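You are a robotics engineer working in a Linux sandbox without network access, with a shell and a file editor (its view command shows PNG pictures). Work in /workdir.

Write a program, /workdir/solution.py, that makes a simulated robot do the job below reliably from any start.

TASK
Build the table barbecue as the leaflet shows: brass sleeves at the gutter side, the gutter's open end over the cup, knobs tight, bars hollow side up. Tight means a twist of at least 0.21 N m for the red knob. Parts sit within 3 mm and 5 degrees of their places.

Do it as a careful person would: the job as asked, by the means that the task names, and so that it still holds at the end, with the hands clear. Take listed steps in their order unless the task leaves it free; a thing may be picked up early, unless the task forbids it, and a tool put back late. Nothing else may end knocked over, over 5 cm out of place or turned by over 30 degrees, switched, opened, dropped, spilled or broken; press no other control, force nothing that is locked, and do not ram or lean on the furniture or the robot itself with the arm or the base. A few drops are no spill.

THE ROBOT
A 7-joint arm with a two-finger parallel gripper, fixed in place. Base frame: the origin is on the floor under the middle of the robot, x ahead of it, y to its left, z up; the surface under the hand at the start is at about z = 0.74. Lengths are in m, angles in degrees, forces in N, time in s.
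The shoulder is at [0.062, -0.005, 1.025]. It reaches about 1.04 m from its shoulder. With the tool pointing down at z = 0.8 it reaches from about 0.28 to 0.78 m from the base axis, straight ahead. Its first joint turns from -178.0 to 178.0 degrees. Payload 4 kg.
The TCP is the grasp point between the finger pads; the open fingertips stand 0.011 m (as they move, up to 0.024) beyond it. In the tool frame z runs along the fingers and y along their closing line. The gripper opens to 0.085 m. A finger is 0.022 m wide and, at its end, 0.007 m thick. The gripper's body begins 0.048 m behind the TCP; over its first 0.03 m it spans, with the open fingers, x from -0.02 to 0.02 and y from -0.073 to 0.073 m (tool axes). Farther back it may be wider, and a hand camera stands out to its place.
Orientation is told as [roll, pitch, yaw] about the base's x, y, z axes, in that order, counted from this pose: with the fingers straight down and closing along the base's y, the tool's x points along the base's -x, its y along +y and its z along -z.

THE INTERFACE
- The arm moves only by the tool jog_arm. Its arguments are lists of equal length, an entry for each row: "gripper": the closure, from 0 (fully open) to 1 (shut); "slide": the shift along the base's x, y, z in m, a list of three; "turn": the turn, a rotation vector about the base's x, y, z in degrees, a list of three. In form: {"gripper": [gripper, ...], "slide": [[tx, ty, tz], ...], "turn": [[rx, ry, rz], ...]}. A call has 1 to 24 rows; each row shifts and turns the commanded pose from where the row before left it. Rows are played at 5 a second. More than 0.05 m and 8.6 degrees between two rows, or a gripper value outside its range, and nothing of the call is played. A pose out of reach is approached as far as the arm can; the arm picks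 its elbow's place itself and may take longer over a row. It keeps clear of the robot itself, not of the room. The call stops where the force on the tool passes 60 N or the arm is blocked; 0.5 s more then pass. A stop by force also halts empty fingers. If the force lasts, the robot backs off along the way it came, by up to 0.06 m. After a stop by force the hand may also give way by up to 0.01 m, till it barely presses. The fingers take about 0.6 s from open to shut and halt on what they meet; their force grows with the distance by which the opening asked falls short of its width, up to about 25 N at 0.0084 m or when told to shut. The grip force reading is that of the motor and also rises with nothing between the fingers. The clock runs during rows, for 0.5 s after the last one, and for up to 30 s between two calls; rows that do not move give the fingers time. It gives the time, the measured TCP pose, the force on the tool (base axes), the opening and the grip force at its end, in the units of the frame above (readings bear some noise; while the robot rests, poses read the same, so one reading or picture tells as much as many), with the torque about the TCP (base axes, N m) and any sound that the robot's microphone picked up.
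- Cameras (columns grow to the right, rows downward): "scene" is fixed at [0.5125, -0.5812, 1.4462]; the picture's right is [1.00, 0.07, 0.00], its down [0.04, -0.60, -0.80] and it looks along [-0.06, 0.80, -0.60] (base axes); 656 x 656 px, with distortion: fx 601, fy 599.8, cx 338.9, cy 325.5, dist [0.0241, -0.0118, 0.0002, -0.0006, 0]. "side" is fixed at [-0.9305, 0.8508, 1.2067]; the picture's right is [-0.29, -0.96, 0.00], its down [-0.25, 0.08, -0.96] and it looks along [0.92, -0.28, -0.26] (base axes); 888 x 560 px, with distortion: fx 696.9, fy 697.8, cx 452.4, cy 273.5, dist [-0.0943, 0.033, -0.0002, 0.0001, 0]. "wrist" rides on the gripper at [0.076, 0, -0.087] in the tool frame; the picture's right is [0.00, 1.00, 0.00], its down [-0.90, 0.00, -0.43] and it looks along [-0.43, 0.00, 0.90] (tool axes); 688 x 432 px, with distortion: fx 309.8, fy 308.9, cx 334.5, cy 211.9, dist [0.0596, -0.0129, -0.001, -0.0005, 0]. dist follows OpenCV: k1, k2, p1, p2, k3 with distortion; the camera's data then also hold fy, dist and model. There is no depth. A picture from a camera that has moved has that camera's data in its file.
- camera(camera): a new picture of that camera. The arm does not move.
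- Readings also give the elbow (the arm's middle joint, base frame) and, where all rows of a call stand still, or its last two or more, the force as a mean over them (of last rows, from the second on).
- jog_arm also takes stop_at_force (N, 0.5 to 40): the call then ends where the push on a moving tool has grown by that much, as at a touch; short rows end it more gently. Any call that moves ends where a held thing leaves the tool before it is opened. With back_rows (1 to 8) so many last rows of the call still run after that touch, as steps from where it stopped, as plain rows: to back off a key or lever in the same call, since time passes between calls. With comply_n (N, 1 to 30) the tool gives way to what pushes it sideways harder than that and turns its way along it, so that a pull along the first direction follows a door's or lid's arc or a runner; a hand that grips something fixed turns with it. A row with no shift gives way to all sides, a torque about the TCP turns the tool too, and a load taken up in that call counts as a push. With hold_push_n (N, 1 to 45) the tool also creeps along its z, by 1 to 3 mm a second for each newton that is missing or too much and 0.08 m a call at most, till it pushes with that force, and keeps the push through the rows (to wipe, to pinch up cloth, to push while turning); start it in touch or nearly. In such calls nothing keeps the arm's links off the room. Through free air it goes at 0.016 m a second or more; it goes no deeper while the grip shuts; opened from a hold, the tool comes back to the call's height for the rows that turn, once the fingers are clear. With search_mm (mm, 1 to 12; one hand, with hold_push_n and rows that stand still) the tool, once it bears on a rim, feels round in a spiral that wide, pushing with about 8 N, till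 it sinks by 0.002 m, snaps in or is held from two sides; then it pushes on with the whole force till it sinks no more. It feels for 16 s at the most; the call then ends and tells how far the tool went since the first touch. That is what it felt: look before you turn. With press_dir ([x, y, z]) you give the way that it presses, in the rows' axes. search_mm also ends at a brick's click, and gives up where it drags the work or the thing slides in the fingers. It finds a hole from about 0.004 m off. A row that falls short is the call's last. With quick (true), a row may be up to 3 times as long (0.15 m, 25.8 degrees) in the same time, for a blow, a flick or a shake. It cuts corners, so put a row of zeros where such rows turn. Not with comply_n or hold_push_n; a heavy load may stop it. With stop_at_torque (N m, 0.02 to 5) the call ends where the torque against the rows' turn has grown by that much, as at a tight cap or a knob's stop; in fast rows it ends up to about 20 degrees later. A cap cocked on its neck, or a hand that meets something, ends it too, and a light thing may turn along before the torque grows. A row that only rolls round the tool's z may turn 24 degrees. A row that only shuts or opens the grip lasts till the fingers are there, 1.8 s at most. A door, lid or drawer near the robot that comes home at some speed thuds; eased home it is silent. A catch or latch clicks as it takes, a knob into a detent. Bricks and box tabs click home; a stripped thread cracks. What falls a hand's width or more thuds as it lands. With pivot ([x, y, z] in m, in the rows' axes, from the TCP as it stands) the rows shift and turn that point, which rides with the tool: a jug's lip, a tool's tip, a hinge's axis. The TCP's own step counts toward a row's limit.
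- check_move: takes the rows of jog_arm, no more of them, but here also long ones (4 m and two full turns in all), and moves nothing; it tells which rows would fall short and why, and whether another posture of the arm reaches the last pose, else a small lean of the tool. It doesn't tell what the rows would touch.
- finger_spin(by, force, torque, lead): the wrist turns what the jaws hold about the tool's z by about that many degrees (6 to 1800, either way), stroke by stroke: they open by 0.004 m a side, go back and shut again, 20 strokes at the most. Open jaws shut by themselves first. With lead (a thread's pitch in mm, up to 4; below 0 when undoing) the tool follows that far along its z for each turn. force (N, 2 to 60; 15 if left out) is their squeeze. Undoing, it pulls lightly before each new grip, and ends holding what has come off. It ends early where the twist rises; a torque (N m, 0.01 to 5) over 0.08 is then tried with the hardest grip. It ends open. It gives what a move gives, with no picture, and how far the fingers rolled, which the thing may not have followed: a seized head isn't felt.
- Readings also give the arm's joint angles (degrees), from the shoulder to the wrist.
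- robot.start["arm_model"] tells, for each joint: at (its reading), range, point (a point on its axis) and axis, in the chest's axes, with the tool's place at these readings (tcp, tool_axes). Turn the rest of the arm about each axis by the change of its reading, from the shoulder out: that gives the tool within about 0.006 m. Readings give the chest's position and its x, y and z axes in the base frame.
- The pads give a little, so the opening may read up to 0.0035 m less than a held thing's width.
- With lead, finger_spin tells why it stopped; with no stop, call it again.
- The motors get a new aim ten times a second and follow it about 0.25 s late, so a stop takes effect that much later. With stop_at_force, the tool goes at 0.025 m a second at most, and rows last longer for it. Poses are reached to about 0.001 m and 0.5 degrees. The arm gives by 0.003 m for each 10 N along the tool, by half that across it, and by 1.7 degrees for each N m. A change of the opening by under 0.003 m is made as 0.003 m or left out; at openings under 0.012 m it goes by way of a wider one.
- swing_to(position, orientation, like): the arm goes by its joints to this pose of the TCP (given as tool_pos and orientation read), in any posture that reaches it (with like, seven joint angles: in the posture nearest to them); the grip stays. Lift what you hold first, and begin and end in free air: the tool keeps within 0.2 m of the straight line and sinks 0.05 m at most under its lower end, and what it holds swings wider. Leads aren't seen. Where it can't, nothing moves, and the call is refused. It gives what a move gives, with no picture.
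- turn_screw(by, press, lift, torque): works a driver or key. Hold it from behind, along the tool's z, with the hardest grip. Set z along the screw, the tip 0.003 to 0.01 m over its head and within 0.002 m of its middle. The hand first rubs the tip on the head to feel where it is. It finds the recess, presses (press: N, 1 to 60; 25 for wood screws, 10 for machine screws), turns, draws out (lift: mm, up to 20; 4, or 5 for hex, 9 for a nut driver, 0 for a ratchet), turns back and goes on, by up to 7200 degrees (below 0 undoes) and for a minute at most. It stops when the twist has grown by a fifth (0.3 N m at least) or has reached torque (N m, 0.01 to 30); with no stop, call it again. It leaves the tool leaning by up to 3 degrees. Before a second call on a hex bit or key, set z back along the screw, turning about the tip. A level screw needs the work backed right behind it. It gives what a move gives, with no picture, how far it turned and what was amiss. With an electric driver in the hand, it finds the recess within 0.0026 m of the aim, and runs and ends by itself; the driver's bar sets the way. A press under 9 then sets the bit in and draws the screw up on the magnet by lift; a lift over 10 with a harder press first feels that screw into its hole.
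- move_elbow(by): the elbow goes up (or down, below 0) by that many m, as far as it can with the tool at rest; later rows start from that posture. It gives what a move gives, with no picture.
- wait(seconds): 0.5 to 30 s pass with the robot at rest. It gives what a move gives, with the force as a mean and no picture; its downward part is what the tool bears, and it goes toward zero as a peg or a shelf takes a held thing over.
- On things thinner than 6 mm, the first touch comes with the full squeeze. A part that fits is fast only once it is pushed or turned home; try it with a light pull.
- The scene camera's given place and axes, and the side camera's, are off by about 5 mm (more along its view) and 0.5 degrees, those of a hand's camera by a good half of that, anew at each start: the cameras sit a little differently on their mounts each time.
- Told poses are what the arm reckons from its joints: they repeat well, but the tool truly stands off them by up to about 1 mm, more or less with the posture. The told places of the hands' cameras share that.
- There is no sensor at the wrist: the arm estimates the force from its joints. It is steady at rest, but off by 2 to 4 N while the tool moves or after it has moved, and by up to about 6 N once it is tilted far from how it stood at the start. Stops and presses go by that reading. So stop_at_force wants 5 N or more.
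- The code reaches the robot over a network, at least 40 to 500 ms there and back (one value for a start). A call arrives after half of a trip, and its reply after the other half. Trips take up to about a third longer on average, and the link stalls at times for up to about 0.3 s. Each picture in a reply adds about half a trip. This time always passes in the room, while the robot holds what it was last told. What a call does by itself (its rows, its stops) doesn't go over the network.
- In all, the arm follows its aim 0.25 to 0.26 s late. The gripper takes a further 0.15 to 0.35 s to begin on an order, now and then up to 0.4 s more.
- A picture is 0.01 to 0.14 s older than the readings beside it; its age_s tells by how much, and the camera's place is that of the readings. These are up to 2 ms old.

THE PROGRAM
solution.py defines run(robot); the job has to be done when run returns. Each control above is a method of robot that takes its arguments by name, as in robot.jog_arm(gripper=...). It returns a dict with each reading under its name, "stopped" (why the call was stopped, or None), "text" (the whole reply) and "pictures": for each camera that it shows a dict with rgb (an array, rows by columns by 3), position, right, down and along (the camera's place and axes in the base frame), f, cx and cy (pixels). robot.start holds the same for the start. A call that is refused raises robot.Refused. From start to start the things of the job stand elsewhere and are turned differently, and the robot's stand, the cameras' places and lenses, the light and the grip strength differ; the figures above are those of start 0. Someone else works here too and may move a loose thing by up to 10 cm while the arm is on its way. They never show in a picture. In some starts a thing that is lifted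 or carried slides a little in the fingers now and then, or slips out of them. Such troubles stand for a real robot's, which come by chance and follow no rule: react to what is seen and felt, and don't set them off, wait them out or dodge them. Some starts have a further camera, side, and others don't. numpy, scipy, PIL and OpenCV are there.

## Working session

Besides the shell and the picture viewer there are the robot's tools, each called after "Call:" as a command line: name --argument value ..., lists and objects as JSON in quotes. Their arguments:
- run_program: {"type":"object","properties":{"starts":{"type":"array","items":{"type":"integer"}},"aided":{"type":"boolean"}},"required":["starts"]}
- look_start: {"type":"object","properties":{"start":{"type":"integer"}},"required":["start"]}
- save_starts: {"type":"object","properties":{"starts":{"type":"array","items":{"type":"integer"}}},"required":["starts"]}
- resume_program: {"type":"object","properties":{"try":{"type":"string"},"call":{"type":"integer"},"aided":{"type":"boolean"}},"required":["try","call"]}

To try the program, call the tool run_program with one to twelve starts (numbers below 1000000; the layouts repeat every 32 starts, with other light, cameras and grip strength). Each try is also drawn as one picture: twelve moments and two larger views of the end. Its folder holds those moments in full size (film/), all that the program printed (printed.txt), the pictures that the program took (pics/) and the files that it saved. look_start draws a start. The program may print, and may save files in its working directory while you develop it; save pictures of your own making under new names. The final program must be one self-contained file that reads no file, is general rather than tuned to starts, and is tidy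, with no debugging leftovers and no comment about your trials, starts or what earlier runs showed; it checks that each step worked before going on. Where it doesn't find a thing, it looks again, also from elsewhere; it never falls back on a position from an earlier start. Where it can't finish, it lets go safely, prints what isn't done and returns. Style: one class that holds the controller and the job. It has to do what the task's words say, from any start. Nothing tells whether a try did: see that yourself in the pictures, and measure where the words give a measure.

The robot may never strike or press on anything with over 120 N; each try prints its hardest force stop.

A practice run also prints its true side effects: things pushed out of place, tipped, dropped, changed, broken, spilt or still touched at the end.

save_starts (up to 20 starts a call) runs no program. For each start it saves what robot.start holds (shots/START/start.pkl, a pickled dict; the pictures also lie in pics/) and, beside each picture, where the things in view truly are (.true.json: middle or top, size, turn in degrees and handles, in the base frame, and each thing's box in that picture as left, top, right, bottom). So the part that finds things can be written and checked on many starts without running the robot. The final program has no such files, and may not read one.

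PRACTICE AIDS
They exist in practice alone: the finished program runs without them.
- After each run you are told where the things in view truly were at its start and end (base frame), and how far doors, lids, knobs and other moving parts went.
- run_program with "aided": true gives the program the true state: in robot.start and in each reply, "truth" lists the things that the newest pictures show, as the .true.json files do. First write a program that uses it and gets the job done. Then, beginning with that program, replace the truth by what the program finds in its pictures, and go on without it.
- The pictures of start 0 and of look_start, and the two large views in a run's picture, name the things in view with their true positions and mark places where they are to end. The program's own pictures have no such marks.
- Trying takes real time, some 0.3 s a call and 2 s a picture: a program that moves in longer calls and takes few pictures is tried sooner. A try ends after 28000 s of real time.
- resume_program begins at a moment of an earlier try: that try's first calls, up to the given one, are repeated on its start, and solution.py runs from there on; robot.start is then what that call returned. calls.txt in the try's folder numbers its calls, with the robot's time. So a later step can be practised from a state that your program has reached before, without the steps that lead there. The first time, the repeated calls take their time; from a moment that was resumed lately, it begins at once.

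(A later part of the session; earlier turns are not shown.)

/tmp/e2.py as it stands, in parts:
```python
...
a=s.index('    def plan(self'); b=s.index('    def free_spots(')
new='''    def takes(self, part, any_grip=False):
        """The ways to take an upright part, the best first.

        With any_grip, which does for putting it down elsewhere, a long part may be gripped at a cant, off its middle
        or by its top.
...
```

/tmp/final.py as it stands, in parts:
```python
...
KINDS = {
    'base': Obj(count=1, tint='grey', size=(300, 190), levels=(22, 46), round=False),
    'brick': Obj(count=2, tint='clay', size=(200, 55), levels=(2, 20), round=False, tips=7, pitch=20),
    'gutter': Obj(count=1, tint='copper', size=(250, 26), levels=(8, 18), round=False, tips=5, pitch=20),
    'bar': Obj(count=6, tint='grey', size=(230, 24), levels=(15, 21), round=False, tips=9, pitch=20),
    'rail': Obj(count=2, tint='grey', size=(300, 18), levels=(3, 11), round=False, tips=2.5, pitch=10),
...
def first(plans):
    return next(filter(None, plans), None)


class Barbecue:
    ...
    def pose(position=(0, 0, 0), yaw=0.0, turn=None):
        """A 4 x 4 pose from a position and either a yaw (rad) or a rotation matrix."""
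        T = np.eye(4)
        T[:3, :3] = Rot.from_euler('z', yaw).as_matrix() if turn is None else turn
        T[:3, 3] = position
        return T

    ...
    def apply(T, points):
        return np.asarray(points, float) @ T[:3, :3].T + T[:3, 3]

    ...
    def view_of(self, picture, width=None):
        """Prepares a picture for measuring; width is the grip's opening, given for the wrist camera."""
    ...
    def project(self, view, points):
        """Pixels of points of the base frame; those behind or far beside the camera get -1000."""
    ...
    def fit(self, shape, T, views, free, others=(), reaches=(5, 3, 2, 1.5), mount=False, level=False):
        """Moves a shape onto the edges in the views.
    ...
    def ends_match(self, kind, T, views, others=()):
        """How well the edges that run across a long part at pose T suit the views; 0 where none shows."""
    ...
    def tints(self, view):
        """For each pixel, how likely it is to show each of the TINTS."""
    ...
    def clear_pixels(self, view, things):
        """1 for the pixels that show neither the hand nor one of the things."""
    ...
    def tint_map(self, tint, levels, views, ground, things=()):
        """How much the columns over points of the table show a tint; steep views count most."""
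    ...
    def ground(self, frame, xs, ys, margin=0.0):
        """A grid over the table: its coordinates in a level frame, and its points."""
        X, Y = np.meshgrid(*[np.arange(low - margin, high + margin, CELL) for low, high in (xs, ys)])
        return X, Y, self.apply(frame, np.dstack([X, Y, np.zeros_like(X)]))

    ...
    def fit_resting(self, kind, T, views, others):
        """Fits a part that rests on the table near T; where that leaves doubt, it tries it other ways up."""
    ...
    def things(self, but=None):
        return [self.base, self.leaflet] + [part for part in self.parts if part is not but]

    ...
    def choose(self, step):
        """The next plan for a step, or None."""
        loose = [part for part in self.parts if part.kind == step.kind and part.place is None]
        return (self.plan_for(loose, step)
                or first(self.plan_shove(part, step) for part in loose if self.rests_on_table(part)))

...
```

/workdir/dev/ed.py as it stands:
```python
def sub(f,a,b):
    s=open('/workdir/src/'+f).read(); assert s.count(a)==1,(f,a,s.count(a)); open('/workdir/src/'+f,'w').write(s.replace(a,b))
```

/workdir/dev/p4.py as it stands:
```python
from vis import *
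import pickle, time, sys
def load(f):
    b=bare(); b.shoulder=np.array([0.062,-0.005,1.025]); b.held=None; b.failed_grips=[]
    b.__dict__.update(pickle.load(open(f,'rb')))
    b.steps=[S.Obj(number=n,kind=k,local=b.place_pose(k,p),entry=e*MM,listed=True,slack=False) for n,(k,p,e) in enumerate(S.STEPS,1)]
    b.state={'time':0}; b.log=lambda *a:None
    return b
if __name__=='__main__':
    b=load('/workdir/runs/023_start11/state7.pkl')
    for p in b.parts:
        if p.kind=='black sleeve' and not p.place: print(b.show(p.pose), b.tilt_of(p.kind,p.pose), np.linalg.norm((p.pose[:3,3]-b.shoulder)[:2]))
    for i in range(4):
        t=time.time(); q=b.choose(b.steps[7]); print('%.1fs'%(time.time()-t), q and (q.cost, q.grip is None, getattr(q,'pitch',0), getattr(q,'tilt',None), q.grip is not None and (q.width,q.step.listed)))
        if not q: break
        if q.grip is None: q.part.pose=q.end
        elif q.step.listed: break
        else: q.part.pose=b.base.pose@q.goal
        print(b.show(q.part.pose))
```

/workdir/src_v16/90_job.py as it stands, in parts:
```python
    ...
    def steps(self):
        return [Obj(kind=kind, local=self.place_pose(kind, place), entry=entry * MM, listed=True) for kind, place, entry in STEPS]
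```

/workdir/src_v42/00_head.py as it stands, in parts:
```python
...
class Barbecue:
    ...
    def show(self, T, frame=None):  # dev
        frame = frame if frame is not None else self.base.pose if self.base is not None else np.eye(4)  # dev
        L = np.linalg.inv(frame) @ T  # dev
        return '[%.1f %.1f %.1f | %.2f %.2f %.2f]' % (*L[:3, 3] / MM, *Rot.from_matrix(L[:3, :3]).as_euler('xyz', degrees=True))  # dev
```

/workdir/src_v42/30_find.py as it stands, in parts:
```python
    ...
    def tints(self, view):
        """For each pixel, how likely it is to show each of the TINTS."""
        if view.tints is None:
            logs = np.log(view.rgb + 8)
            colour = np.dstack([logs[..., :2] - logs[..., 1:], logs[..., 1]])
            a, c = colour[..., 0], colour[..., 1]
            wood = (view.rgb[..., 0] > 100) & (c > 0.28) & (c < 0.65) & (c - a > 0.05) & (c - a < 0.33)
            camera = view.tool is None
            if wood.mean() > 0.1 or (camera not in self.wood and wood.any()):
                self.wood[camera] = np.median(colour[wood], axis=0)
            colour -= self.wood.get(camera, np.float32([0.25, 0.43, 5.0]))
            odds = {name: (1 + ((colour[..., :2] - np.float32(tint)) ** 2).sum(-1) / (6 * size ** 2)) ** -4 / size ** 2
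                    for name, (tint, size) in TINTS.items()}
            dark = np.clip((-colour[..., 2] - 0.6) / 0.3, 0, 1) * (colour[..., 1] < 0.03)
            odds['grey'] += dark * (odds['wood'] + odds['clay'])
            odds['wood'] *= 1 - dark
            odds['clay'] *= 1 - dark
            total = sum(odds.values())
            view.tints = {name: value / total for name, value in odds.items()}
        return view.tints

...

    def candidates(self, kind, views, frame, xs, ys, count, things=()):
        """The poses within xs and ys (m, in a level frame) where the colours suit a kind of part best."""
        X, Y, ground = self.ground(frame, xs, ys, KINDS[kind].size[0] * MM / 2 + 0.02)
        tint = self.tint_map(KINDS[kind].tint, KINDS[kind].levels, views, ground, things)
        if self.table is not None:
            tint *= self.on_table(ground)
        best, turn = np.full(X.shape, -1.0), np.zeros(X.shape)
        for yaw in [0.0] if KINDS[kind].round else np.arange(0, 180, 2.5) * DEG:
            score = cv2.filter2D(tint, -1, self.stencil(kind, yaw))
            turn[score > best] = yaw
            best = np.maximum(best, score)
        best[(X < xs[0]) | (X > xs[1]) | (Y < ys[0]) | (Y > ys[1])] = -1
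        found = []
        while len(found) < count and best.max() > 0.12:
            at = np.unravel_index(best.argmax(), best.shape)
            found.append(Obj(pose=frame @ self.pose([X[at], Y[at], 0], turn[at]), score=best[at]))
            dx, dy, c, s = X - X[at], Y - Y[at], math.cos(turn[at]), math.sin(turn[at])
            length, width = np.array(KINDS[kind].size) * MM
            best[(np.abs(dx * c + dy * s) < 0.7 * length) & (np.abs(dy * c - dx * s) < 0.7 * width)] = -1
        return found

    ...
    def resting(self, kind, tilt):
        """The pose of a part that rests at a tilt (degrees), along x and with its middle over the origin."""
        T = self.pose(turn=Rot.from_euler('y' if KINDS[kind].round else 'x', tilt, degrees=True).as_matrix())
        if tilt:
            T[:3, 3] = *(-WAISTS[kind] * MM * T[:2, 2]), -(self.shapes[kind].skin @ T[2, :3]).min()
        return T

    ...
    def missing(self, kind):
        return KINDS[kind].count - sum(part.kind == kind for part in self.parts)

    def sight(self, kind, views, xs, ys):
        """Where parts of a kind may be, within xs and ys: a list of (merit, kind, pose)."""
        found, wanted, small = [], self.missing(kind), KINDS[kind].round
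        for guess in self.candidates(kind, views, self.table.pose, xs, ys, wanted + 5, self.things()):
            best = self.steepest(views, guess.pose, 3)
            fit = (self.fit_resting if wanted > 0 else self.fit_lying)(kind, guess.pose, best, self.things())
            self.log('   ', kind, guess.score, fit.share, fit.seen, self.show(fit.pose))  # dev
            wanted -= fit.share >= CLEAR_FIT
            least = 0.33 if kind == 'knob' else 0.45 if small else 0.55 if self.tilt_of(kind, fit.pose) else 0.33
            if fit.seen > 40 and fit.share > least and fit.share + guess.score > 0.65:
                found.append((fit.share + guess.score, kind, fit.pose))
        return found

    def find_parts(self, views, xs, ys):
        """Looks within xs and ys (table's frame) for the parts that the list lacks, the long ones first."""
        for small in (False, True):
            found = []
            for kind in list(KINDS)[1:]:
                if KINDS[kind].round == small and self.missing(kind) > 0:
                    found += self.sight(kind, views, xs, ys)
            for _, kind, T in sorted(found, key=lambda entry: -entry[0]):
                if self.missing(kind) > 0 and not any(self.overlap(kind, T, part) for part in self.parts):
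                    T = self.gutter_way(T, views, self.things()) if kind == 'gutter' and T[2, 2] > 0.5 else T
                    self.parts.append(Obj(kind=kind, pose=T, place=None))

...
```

View /workdir/runs/042_start109/film.png

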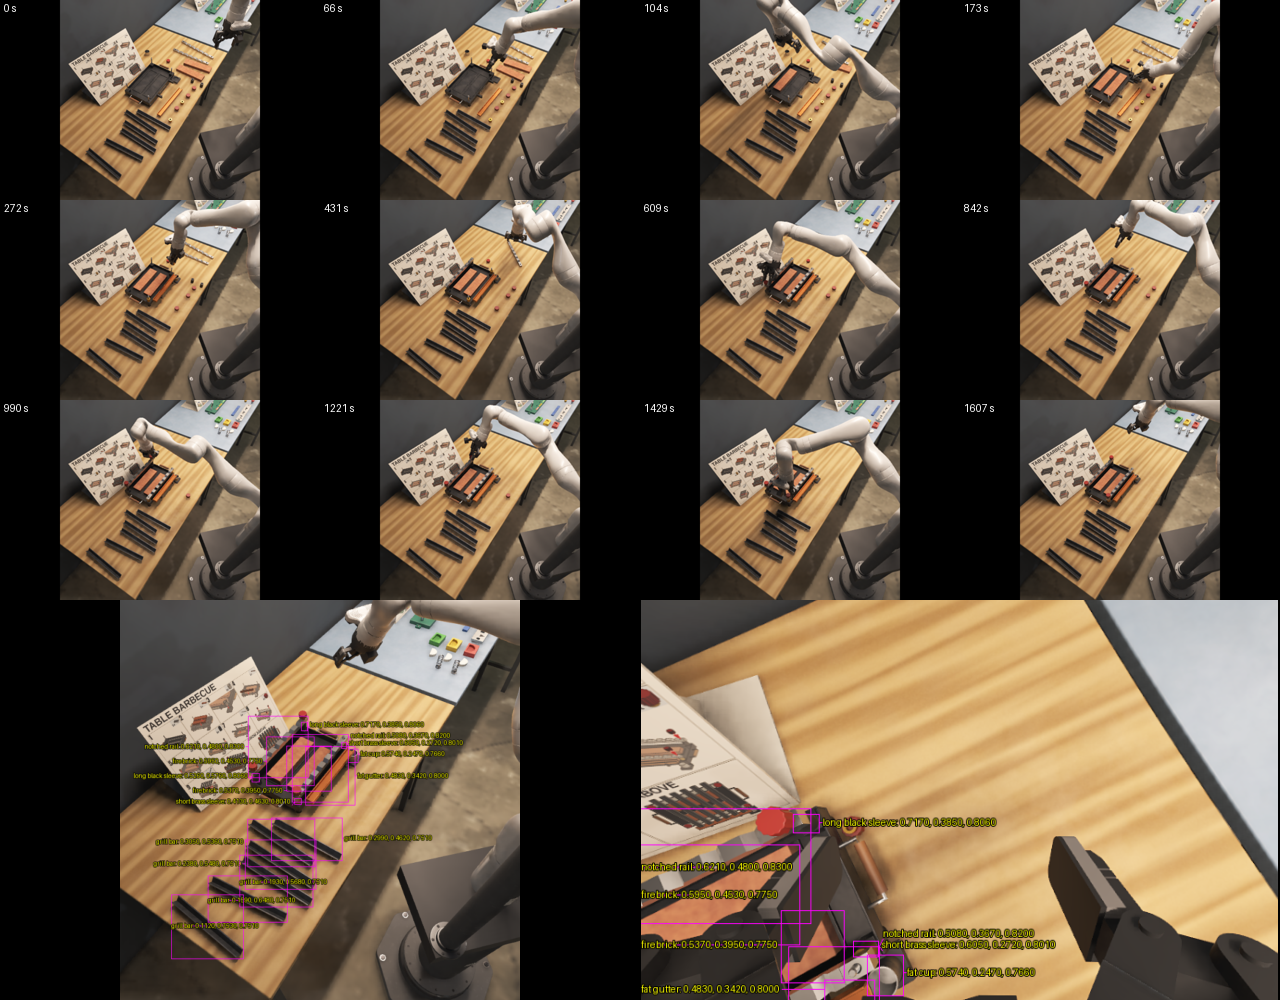

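```bash
cd /workdir; awk '$1>=1630 && $1<1900' runs/042_start118/log.txt | cut -c1-150 | grep -v "askew\|  base \|stroke\|fallen\|twist" | head -70; cat > dev/q6.py <<'E'
from p4 import *
import json,glob
from PIL import Image
d='/workdir/runs/%s/'%sys.argv[1]
b=load(d+'state4.pkl')
want=b.base.pose@b.steps[3].local
calls=open(d+'calls.txt').read().split('\n')
for f in sorted(glob.glob(d+'pics/*_wrist.png'),key=lambda f:int(f.split('/')[-1].split('_')[0])):
    n=int(f.split('/')[-1].split('_')[0])
    if n<130: continue
    p=json.load(open(f[:-3]+'json')); p['rgb']=np.array(Image.open(f).convert('RGB'))
    v=b.view_of(p,0.085)
    r=[]
    for x in np.arange(-0.004,0.014,0.002):
        T=want@b.pose([x,0,0]); r.append((b.ends_match('gutter',T,[v],[b.base]),x))
    if max(r)[0]>5: print(n,'%.0f:%.0f'%(max(r)[0],max(r)[1]*1000),end=' | ')
E
cd dev; python q6.py 042_start118
```

```text
1642.6   knob 0.554 [0.4 0.4 -0.8 | -0.04 0.04 -0.00] ridge 25.4
1642.6   tight True
1646.0   placed 0.630 135 [0.1 0.3 0.2 | 0.32 0.14 0.00] 
1646.0 DONE 12 True [50. 42. -6. 62.  4. 76. 88.]
1646.0 NO PLAN knob
1669.6     knob 0.578 0.585 300 [-185.8 53.4 13.6 | 121.65 90.00 0.00]
1669.6 rescan {}
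1669.6 STEP knob [-85.8 -198.7 13.6 | 174.90 90.00 0.00] pitch 0 roll 0 cost 2.653 from [-185.8 53.4 13.6 | 121.65 90.00 0.00]
1686.7   recheck 0.576 111 [0.0 -0.2 -1.3 | 1.26 0.00 -0.00] 0.000
1688.6   recheck 0.403 124 [0.0 -0.0 0.2 | -0.28 -0.00 0.00] 0.000
1693.6   down 2.439 [1.4 -0.6 -2.4 | -0.20 -0.20 -0.49] [1.0, 0.3, 2.1]
1694.9   shut 22.000 27.200 [1.3, 1.2, 3.5]
1694.9   recheck 0.609 106 [0.0 -0.4 -0.2 | -0.01 0.00 0.00] 0.000
1696.3   lifted None 22.000 [-0.1, -1.5, -1.9] [0.5, -0.13, -0.06]
1703.8   held 0.586 104 [-0.0 0.5 -1.1 | -0.08 -0.00 0.00] px 3.080 
1708.0   held 0.642 104 [0.0 0.3 -0.0 | -0.04 -0.00 0.00] px 0.639 
1712.1   over [-5.7 -0.1 -0.4 | 0.16 -0.20 0.20] [-1.1, -3.0, -0.7]
1715.0   set 1.754 [-1.7 -0.0 -0.5 | 0.16 -0.20 -0.20] [-0.6, -2.9, -0.7] stopped in row 2: the force on the tool changed by as much as was asked; the
1719.2 STEP knob [-125.0 -150.0 0.0 | 0.00 0.00 67.40] pitch 55 roll 0 cost 0.413 from [-85.8 -198.7 13.6 | 174.90 90.00 0.00]
1724.1   recheck 0.519 149 [0.0 0.9 1.3 | -1.12 0.00 0.00] 0.000
1725.9   recheck 0.342 138 [0.0 -0.8 -0.1 | -2.42 0.00 0.00] 0.000
1725.9 FAILED 35.600 None held at None
1729.2 NOTE truth []
1740.5     knob 0.471 0.565 473 [-86.5 -200.6 13.6 | 174.72 90.00 0.00]
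1740.5 rescan {}
1740.5 STEP knob [-125.0 -150.0 0.0 | 0.00 0.00 7.40] pitch -35 roll 0 cost 0.812 from [-86.5 -200.6 13.6 | 174.72 90.00 0.00]
1753.7   recheck 0.594 138 [-0.0 0.2 -0.2 | -0.13 -0.00 0.00] 0.000
1756.1   recheck 0.578 146 [0.0 0.1 0.7 | -0.25 -0.00 0.00] 0.000
1762.9   down -1.409 [-0.7 -0.3 1.5 | -0.17 0.20 0.40] [0.6, -2.2, 0.7]
1764.2   shut 25.900 24.700 [0.6, -2.1, 0.9]
1764.2   recheck 0.586 116 [0.0 0.5 -0.3 | 0.88 -0.00 0.00] 0.000
1765.6   lifted None 25.900 [0.1, -1.6, 0.2] [-0.06, -0.16, 0.04]
1776.2   held 0.546 120 [-0.1 0.4 3.0 | -0.05 -0.06 0.00] px 7.334 
1780.5   held 0.491 125 [0.0 0.2 3.0 | -0.04 -0.05 -0.00] px 7.332 
1784.6   over [0.1 -0.4 5.4 | 0.49 -0.20 -0.19] [-1.2, -2.6, 0.8]
1785.9   set 0.805 [0.1 0.4 0.9 | 0.49 -0.40 -0.29] [-3.1, -3.0, 6.0] None
1791.8 STEP knob [135.0 -80.0 88.0 | 0.00 0.00 161.39] pitch (10, 0, 0, 0) roll 0 cost 0.068 from [-125.0 -150.0 0.0 | 0.00 0.00 7.40]
1799.3   recheck 0.778 63 [6.3 0.0 -0.0 | 0.00 0.00 -0.00] 0.000
1801.9   recheck 0.423 64 [0.1 -0.3 -0.0 | -0.00 0.00 -0.00] 0.000
1801.9 FAILED 36.400 None held at None
1805.2 NOTE truth []
1815.6 NOTE follow 0.657 [-0.7 -1.0 -0.0 | -0.00 0.00 0.13]
1815.6 rescan {}
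1815.6 STEP knob [135.0 -80.0 88.0 | 0.00 0.00 161.39] pitch (15, 0, 0, 0) roll 0 cost 0.215 from [-118.8 -149.6 0.0 | 0.00 0.00 44.93]
1828.1   recheck 0.779 68 [0.4 0.2 -0.0 | -0.00 0.00 0.00] 0.000
1830.5   recheck 0.672 64 [0.3 -0.0 -0.0 | 0.00 -0.00 0.00] 0.000
1837.0   down 0.162 [0.2 0.0 -0.1 | 0.01 -0.10 -0.03] [0.1, -4.1, 0.0]
1838.5   shut 28.100 28.500 [-0.6, -3.6, 0.5]
1838.5   recheck 0.548 42 [0.1 -0.4 0.0 | 0.00 0.00 0.00] 0.000
1840.1   lifted None 28.100 [0.9, -3.4, -0.6] [0.41, 0.29, 0.08]
1850.0   held 0.688 118 [0.1 -0.4 -0.1 | 0.08 -0.11 -0.00] px 1.091 
1854.4   held 0.672 110 [-0.0 -0.5 -0.3 | 0.01 -0.07 0.00] px 1.216 
1858.5   over [0.4 -0.2 14.1 | -0.30 -0.19 0.18] [-0.1, -2.6, -0.7]
1859.8   set 2.001 [0.2 0.0 9.2 | -0.29 -0.20 0.18] [-2.1, -3.4, 4.8] None
1859.8   held 0.649 118 [0.0 -0.5 0.1 | -0.03 -0.07 0.00] px 1.126 
1861.5   borne [-2.3, -6.2, 7.3] None []
1861.5   set -0.399 [0.2 0.6 6.8 | -0.19 -0.10 0.20] [-2.3, -6.2, 7.3] None
1861.5   set -0.399 [0.2 0.6 6.8 | -0.19 -0.10 0.20] [-2.3, -6.2, 7.3] None
1861.5   set -0.399 [0.2 0.6 6.8 | -0.19 -0.10 0.20] [-2.3, -6.2, 7.3] None
1871.8   placed 0.687 75 [0.1 0.3 -0.3 | 0.17 0.11 0.00] 
195 17:2 | 219 6:0 | 246 16:2 | 269 9:0 | 271 6:2 | 292 10:2 | 294 17:2 | 296 15:2 | 401 5:0 | 410 7:2 | 415 6:2 | 433 14:2 | 435 14:2 | 437 8:2 | 650 14:2 | 834 12:2 | 849 8:2 | 923 11:2 | 939 11:2 | 970 12:2 | 973 5:2 | 977 7:0 | 979 8:0 | 981 7:0 | 1018 9:0 | 1028 6:2 | 1030 8:0 | 1059 8:8 | 1065 8:8 | 1067 7:10 | 1103 5:8 | 1221 7:12 | 1433 6:6 | 1435 11:12 | 1441 12:12 | 1443 5:6 | 1458 5:6 | 1460 14:12 | 
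```

```bash
cd /workdir; awk '$1>=835 && $1<1000' runs/042_start109/log.txt | cut -c1-150 | grep -v "  base \|stroke\|twist" | head -60; ls runs/042_start109/pics | grep png | awk -F_ '$1>470 && $1<560' | tr '\n' ' '
```

```text
 835.3   down 0.411 [0.2 -0.6 -0.3 | 0.12 -0.30 0.17] [-0.8, -0.1, 0.8]
 836.5   shut 27.500 31.900 [0.2, 0.8, 0.0]
 836.5   recheck 0.509 77 [0.1 -0.4 -0.0 | 0.00 0.00 -0.00] 0.000
 837.6   lifted None 27.500 [1.2, -0.4, 1.2] [0.12, 0.12, 0.22]
 840.0 NOTE travel stopped in row 8: the held thing left the tool; the commande [ 14.  60. -15.  44.  -1.  56.  35.]
 840.0 FAILED 15.700 stopped in row 8: the held thing left the tool; the commanded pose is now the measured one held at [208.4 78.6 116.8 | 0.09 0.30 
 843.9 NOTE truth []
 854.8    askew -56.286 0.029 259 [235.8 41.4 -3.9 | -0.24 -0.38 82.56]
 854.8    askew -57.636 0.026 265 [227.7 42.9 -4.5 | 1.42 0.94 82.58]
 854.8    askew -56.422 0.077 303 [193.9 49.7 -12.9 | -6.55 -0.87 82.58]
 854.8    askew -59.320 0.081 298 [190.5 66.4 -11.1 | 1.14 -1.27 82.59]
 854.8 rescan {'knob': 1}
 879.2     fallen bar ['0.78 0.00', '0.78 0.00', '0.67 0.00', '0.27 0.00']
 879.2     fallen bar ['0.80 0.00', '0.80 0.00', '0.45 0.00', '0.34 0.00']
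 879.2     fallen bar ['0.75 0.00', '0.75 0.00', '0.46 0.00', '0.41 0.00']
 879.2     fallen bar ['0.70 0.00', '0.70 0.00', '0.42 0.00', '0.28 0.00']
 879.2     fallen bar ['0.79 0.00', '0.79 0.00', '0.44 0.00', '0.36 0.00']
 879.2 rescan {'knob': 1}
 907.2     fallen bar ['0.74 0.00', '0.74 0.00', '0.61 0.00', '0.21 0.00']
 907.2     fallen knob ['0.46 0.00', '0.46 0.00', '0.43 0.00', '0.43 0.23', '0.35 0.21']
 907.2     knob 0.131 0.462 330 [168.8 57.7 -0.0 | -0.00 0.00 -0.00]
 907.2 rescan {'knob': 1}
 907.2 STEP knob [135.0 80.0 98.0 | 0.00 0.00 135.42] pitch (25, 0, 0, 0) roll 0 cost 1.065 from [127.0 -260.2 0.0 | 0.00 0.00 -0.00]
 919.4   recheck 0.851 74 [1.3 -0.2 -0.0 | -0.00 0.00 0.00] 0.000
 921.0   recheck 0.722 72 [-0.9 0.2 0.0 | -0.00 0.00 -0.00] 0.000
 924.3   down -1.059 [-0.3 -0.5 1.0 | -0.05 0.00 -0.10] [1.7, 0.9, 2.6]
 925.5   shut 27.500 31.500 [1.8, 1.1, 2.8]
 925.5   recheck 0.486 77 [-0.1 -0.4 -0.0 | 0.00 0.00 -0.00] 0.000
 926.6   lifted None 27.500 [1.2, 0.0, 1.8] [0.26, 0.2, 0.04]
 934.8   held 0.676 78 [0.2 -0.4 -0.6 | 0.00 -0.04 -0.00] px 1.416 
 938.5   held 0.608 78 [0.2 -0.4 0.2 | 0.05 -0.05 -0.00] px 1.198 
 942.0   over [-0.1 0.1 14.2 | -0.09 0.30 0.14] [-0.3, -1.6, 2.4]
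 943.2   set -0.134 [0.6 0.2 7.0 | -0.00 0.30 0.18] [0.4, 0.1, 4.1] None
 951.8   placed 0.811 74 [-0.7 1.4 0.0 | -0.01 -0.00 0.00] 
499_wrist.png 516_wrist.png 532_wrist.png 549_wrist.png 552_wrist.png 554_wrist.png 556_wrist.png 
```

```bash
cd /workdir; ls runs/042_start118/pics | grep png | sort -n | awk -F_ '$1>1010 && $1<1110' | tr '\n' ' '; python - <<'E'
from PIL import Image, ImageDraw
import glob
fs=sorted([f for f in glob.glob('runs/042_start118/pics/*_wrist.png') if 1026<int(f.split('/')[-1].split('_')[0])<1070],key=lambda f:int(f.split('/')[-1].split('_')[0]))
print(len(fs))
W=Image.new('RGB',(1600,251*((len(fs)+3)//4)))
for i,f in enumerate(fs):
    im=Image.open(f).resize((400,251))
    ImageDraw.Draw(im).text((5,5),f.split('/')[-1],fill='yellow')
    W.paste(im,((i%4)*400,(i//4)*251))
W.save('/tmp/a.png')
E
```

```text
1015_wrist.png 1018_wrist.png 1021_scene.png 1022_wrist.png 1024_wrist.png 1026_wrist.png 1028_wrist.png 1030_wrist.png 1032_wrist.png 1039_wrist.png 1043_wrist.png 1048_wrist.png 1059_wrist.png 1061_wrist.png 1064_scene.png 1065_wrist.png 1067_wrist.png 1069_wrist.png 1071_wrist.png 1073_wrist.png 1075_wrist.png 1082_wrist.png 1086_wrist.png 1091_wrist.png 1097_wrist.png 1103_wrist.png 11
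```

View /tmp/a.png

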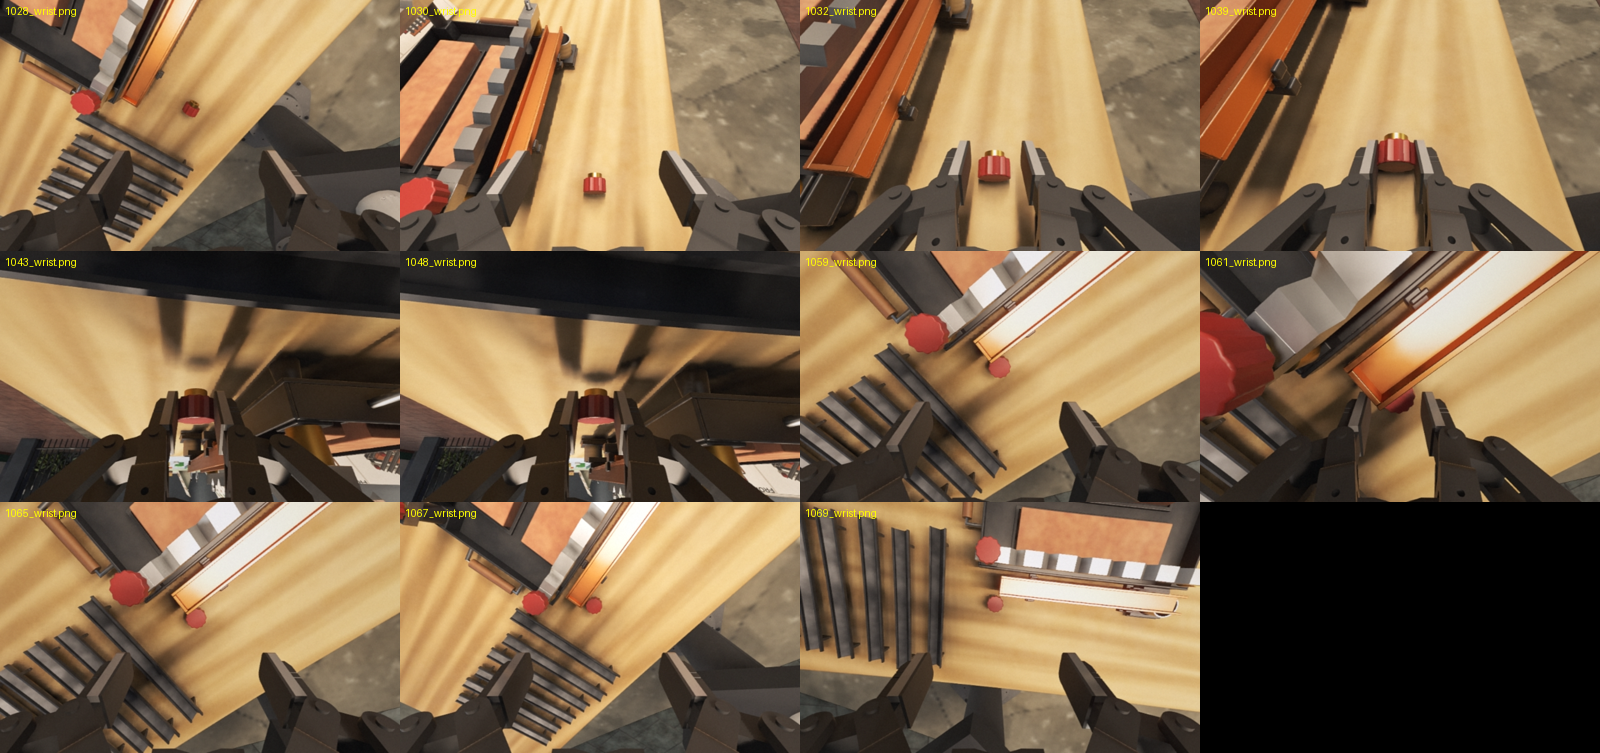

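```bash
cd /workdir; ls runs/042_start109/pics | grep png | sort -n | awk -F_ '$1>548 && $1<610' | tr '\n' ' '; python - <<'E'
from PIL import Image, ImageDraw
import glob
fs=sorted([f for f in glob.glob('runs/042_start109/pics/*_wrist.png') if 563<int(f.split('/')[-1].split('_')[0])<582],key=lambda f:int(f.split('/')[-1].split('_')[0]))[:6]
print(fs)
W=Image.new('RGB',(1548,324*2))
for i,f in enumerate(fs):
    im=Image.open(f).resize((516,324))
    ImageDraw.Draw(im).text((5,5),f.split('/')[-1],fill='yellow')
    W.paste(im,((i%3)*516,(i//3)*324))
W.save('/tmp/a.png')
E
```

```text
549_wrist.png 552_wrist.png 554_wrist.png 556_wrist.png 563_wrist.png 570_scene.png 571_wrist.png 573_wrist.png 575_wrist.png 577_wrist.png 579_wrist.png 581_wrist.png 583_wrist.png 585_wrist.png 587_wrist.png 589_wrist.png 592_wrist.png 594_wrist.png 596_wrist.png 598_wrist.png 600_wrist.png 602_wrist.png 604_wrist.png 606_wrist.png ['runs/042_start109/pics/571_wrist.png', 'runs/042_start109/pics/573_wrist.png', 'runs/042_start109/pics/575_wrist.png', 'runs/042_start109/pics/577_wrist.png', 'runs/042_start109/pics/579_wrist.png', 'runs/042_start109/pics/581_wrist.png']
```

View /tmp/a.png

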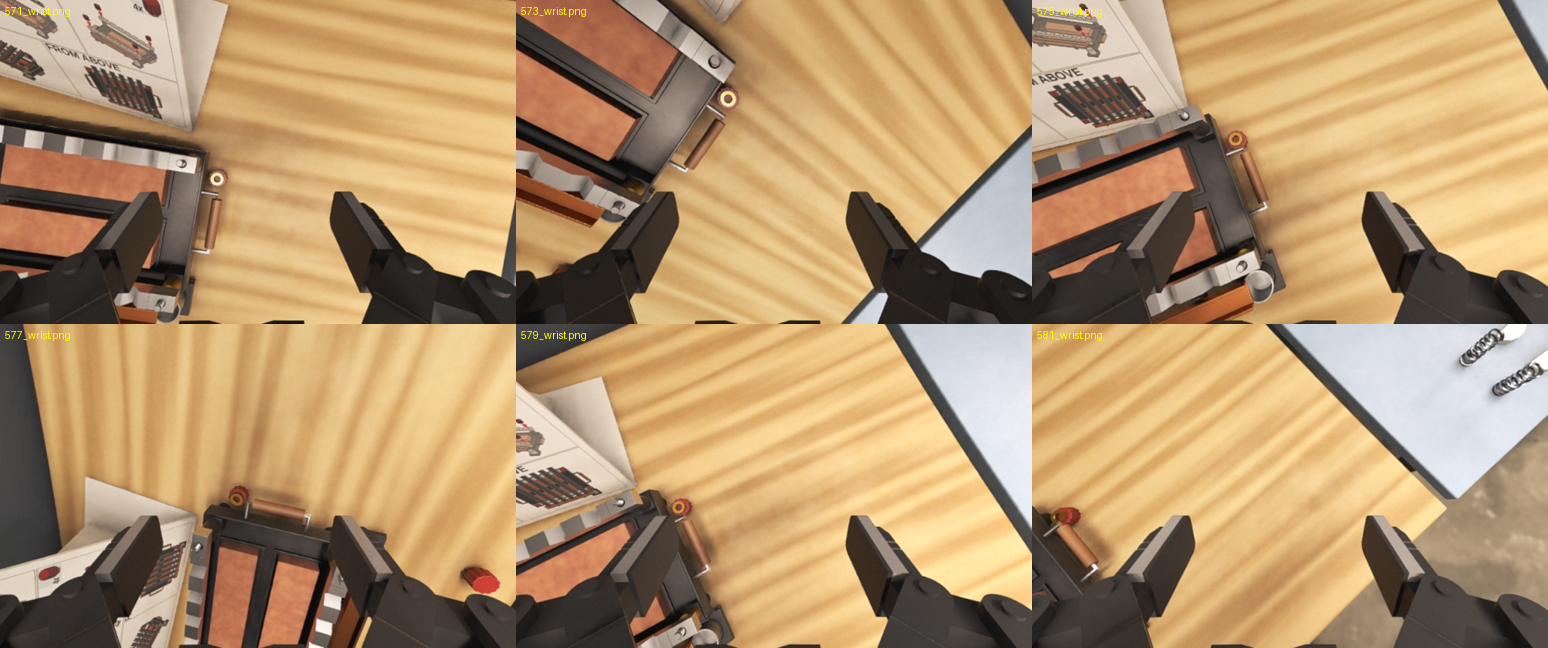

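```bash
cd /workdir/dev; cat > q7.py <<'E'
from p4 import *
import json,glob,cv2
from PIL import Image
def views_of(b,d,ns):
    out=[]
    for n in ns:
        f='/workdir/runs/%s/pics/%03d_wrist.png'%(d,n)
        p=json.load(open(f[:-3]+'json')); p['rgb']=np.array(Image.open(f).convert('RGB'))
        out.append(b.view_of(p,0.085))
    return out
if __name__=='__main__':
    b=load('/workdir/runs/042_start109/state11.pkl')
    V=views_of(b,'042_start109',(571,573,575))
    X,Y,g=b.ground(b.base.pose,(0.12,0.23),(0.0,0.11))
    ims=[b.tint_map('red',(7,20),V,g,b.things()),b.tint_map('red',(7,20),V,g),b.tint_map('red',(14,14),V,g,b.things()),b.tint_map('red',(14,14),V,g),b.tint_map('brass',(21,21),V,g)]
    top=np.hstack([cv2.resize(np.clip(i[::-1],0,1),(264,264),interpolation=0) for i in ims])*255
    row=[]
    for v in V:
        u,w=b.project(v,b.apply(b.base.pose,[[0.169,0.058,0.014]]))[0].astype(int)
        sl=np.s_[w-30:w+30,u-30:u+30]
        row+=[v.rgb[sl],np.dstack([b.tints(v)['red'],b.tints(v)['brass'],1-b.clear_pixels(v,b.things())])[sl]*255]
    bot=np.hstack([cv2.resize(r,(220,220),interpolation=0) for r in row])
    Image.fromarray(np.vstack([np.dstack([top]*3),bot]).astype(np.uint8)).save('/tmp/a.png')
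    b.log=lambda *a:print(*a)
    f=b.fit_resting('knob',b.base.pose@b.pose([0.169,0.058,0]),V,b.things()); print(f.share,b.show(f.pose))
E
python q7.py
```

```text
    fallen knob ['0.31 0.00', '0.36 0.00', '0.32 0.00', '0.34 0.01', '0.66 0.94']
0.660145095951591 [165.7 59.5 21.7 | -180.00 0.00 -180.00]
```

View /tmp/a.png

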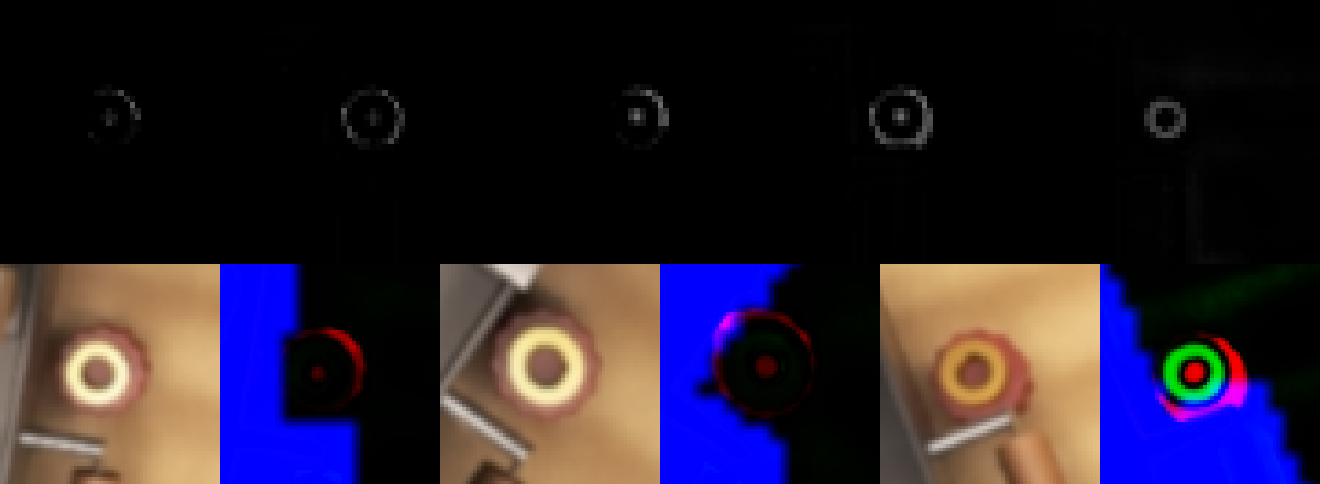

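```bash
cd /workdir/dev; grep -n "candidates(" ../src/*.py | cut -c1-170; python - <<'E'
from ed import sub
sub('30_find.py','''            view.tints = {name: value / total for name, value in odds.items()}
''','''            view.tints = {name: value / total for name, value in odds.items()} | {'any': 1 - odds['wood'] / total}
''')
sub('30_find.py','''    def candidates(self, kind, views, frame, xs, ys, count, things=()):''','''    def candidates(self, kind, views, frame, xs, ys, count, things=(), any_tint=False):''')
sub('30_find.py','''self.tint_map(KINDS[kind].tint, KINDS[kind].levels, views, ground, things)''','''self.tint_map('any' if any_tint else KINDS[kind].tint, KINDS[kind].levels, views, ground, things)''')
sub('30_find.py','''    def sight(self, kind, views, xs, ys):''','''    def sight(self, kind, views, xs, ys, any_tint):''')
sub('30_find.py','''wanted + 5, self.things()):''','''wanted + 5, self.things(), any_tint):''')
sub('30_find.py','''            if fit.seen > 40 and fit.share > least and''','''            if fit.seen > 40 and fit.share > max(least, 0.53 * any_tint) and''')
sub('30_find.py','''        """Looks within xs and ys (table's frame) for the parts that the list lacks, the long ones first."""
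        for small in (False, True):''','''        """Looks within xs and ys (table's frame) for the parts that the list lacks, the long ones first.

        Glare can take a small part's colour; so at last it tries whatever is not wood.
        """
        for small, any_tint in ((False, False), (True, False), (True, True)):''')
sub('30_find.py','''self.sight(kind, views, xs, ys)
''','''self.sight(kind, views, xs, ys, any_tint)
''')
E
cat > q8.py <<'E'
from q7 import *
b=load('/workdir/runs/042_start109/state11.pkl'); b.log=lambda *a:print(*['%.2f'%x if isinstance(x,float) else x for x in a])
for ns in ((571,573,575),(577,579,581,583,585,587),(589,592,594,596,598,600)):
    b.parts=[p for p in b.parts if p.kind!='knob' or p.place or p.pose[2,2]>0.9]
    V=views_of(b,'042_start109',ns); print(ns,b.missing('knob'))
    t=time.time(); b.find_parts(V,*b.table.bounds.T); print(b.missing('knob'),time.time()-t)
b=load('/workdir/runs/042_start109/state12.pkl')
b.parts.append(S.Obj(kind='knob',place=None,pose=b.base.pose@b.pose([0.1657,0.0595,0])@b.resting('knob',180)))
t=time.time(); q=b.choose(b.steps[13]); print(q and (q.cost,q.grip is None,getattr(q,'pitch',0)),time.time()-t)
E
python q8.py | grep -v fallen
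```

```text
../src/30_find.py:67:    def candidates(self, kind, views, frame, xs, ys, count, things=()):
../src/30_find.py:188:        for guess in self.candidates(kind, views, self.table.pose, xs, ys, wanted + 5, self.things()):
../src/50_survey.py:7:                for guess in self.candidates('base', views, self.pose(TABLE * UP), xs, ys, 3) for flip in (0, math.pi)]
../src/50_survey.py:17:        guesses = self.candidates('base', views, self.pose(TABLE * UP), (x - 0.12, x + 0.12), (y - 0.12, y + 0.12), 1)
../src/50_survey.py:183:            spots += [guess.pose for guess in self.candidates(kind, views, frame, (-0.16, 0.16), (-0.16, 0.16), 4)]
(571, 573, 575) 1
    knob 0.48 0.67 399 [165.7 59.5 21.7 | 180.00 0.00 -180.00]
    knob 0.42 0.09 154 [595.3 -100.3 0.0 | -0.00 0.00 0.00]
    knob 0.42 0.03 243 [168.7 -61.2 0.0 | -0.00 -0.00 0.00]
    knob 0.39 0.02 113 [401.8 366.0 0.0 | -0.00 0.00 0.00]
    knob 0.35 0.08 146 [577.3 275.3 -0.0 | -0.00 -0.00 0.00]
    knob 0.30 0.08 261 [129.5 137.5 -0.0 | 0.00 0.00 0.00]
0 4.175615072250366
(577, 579, 581, 583, 585, 587) 1
    knob 0.65 0.72 368 [126.9 -259.9 -0.0 | -0.00 0.00 0.00]
0 1.5710580348968506
(589, 592, 594, 596, 598, 600) 0
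0 6.747245788574219e-05
None 5.26176905632019
```

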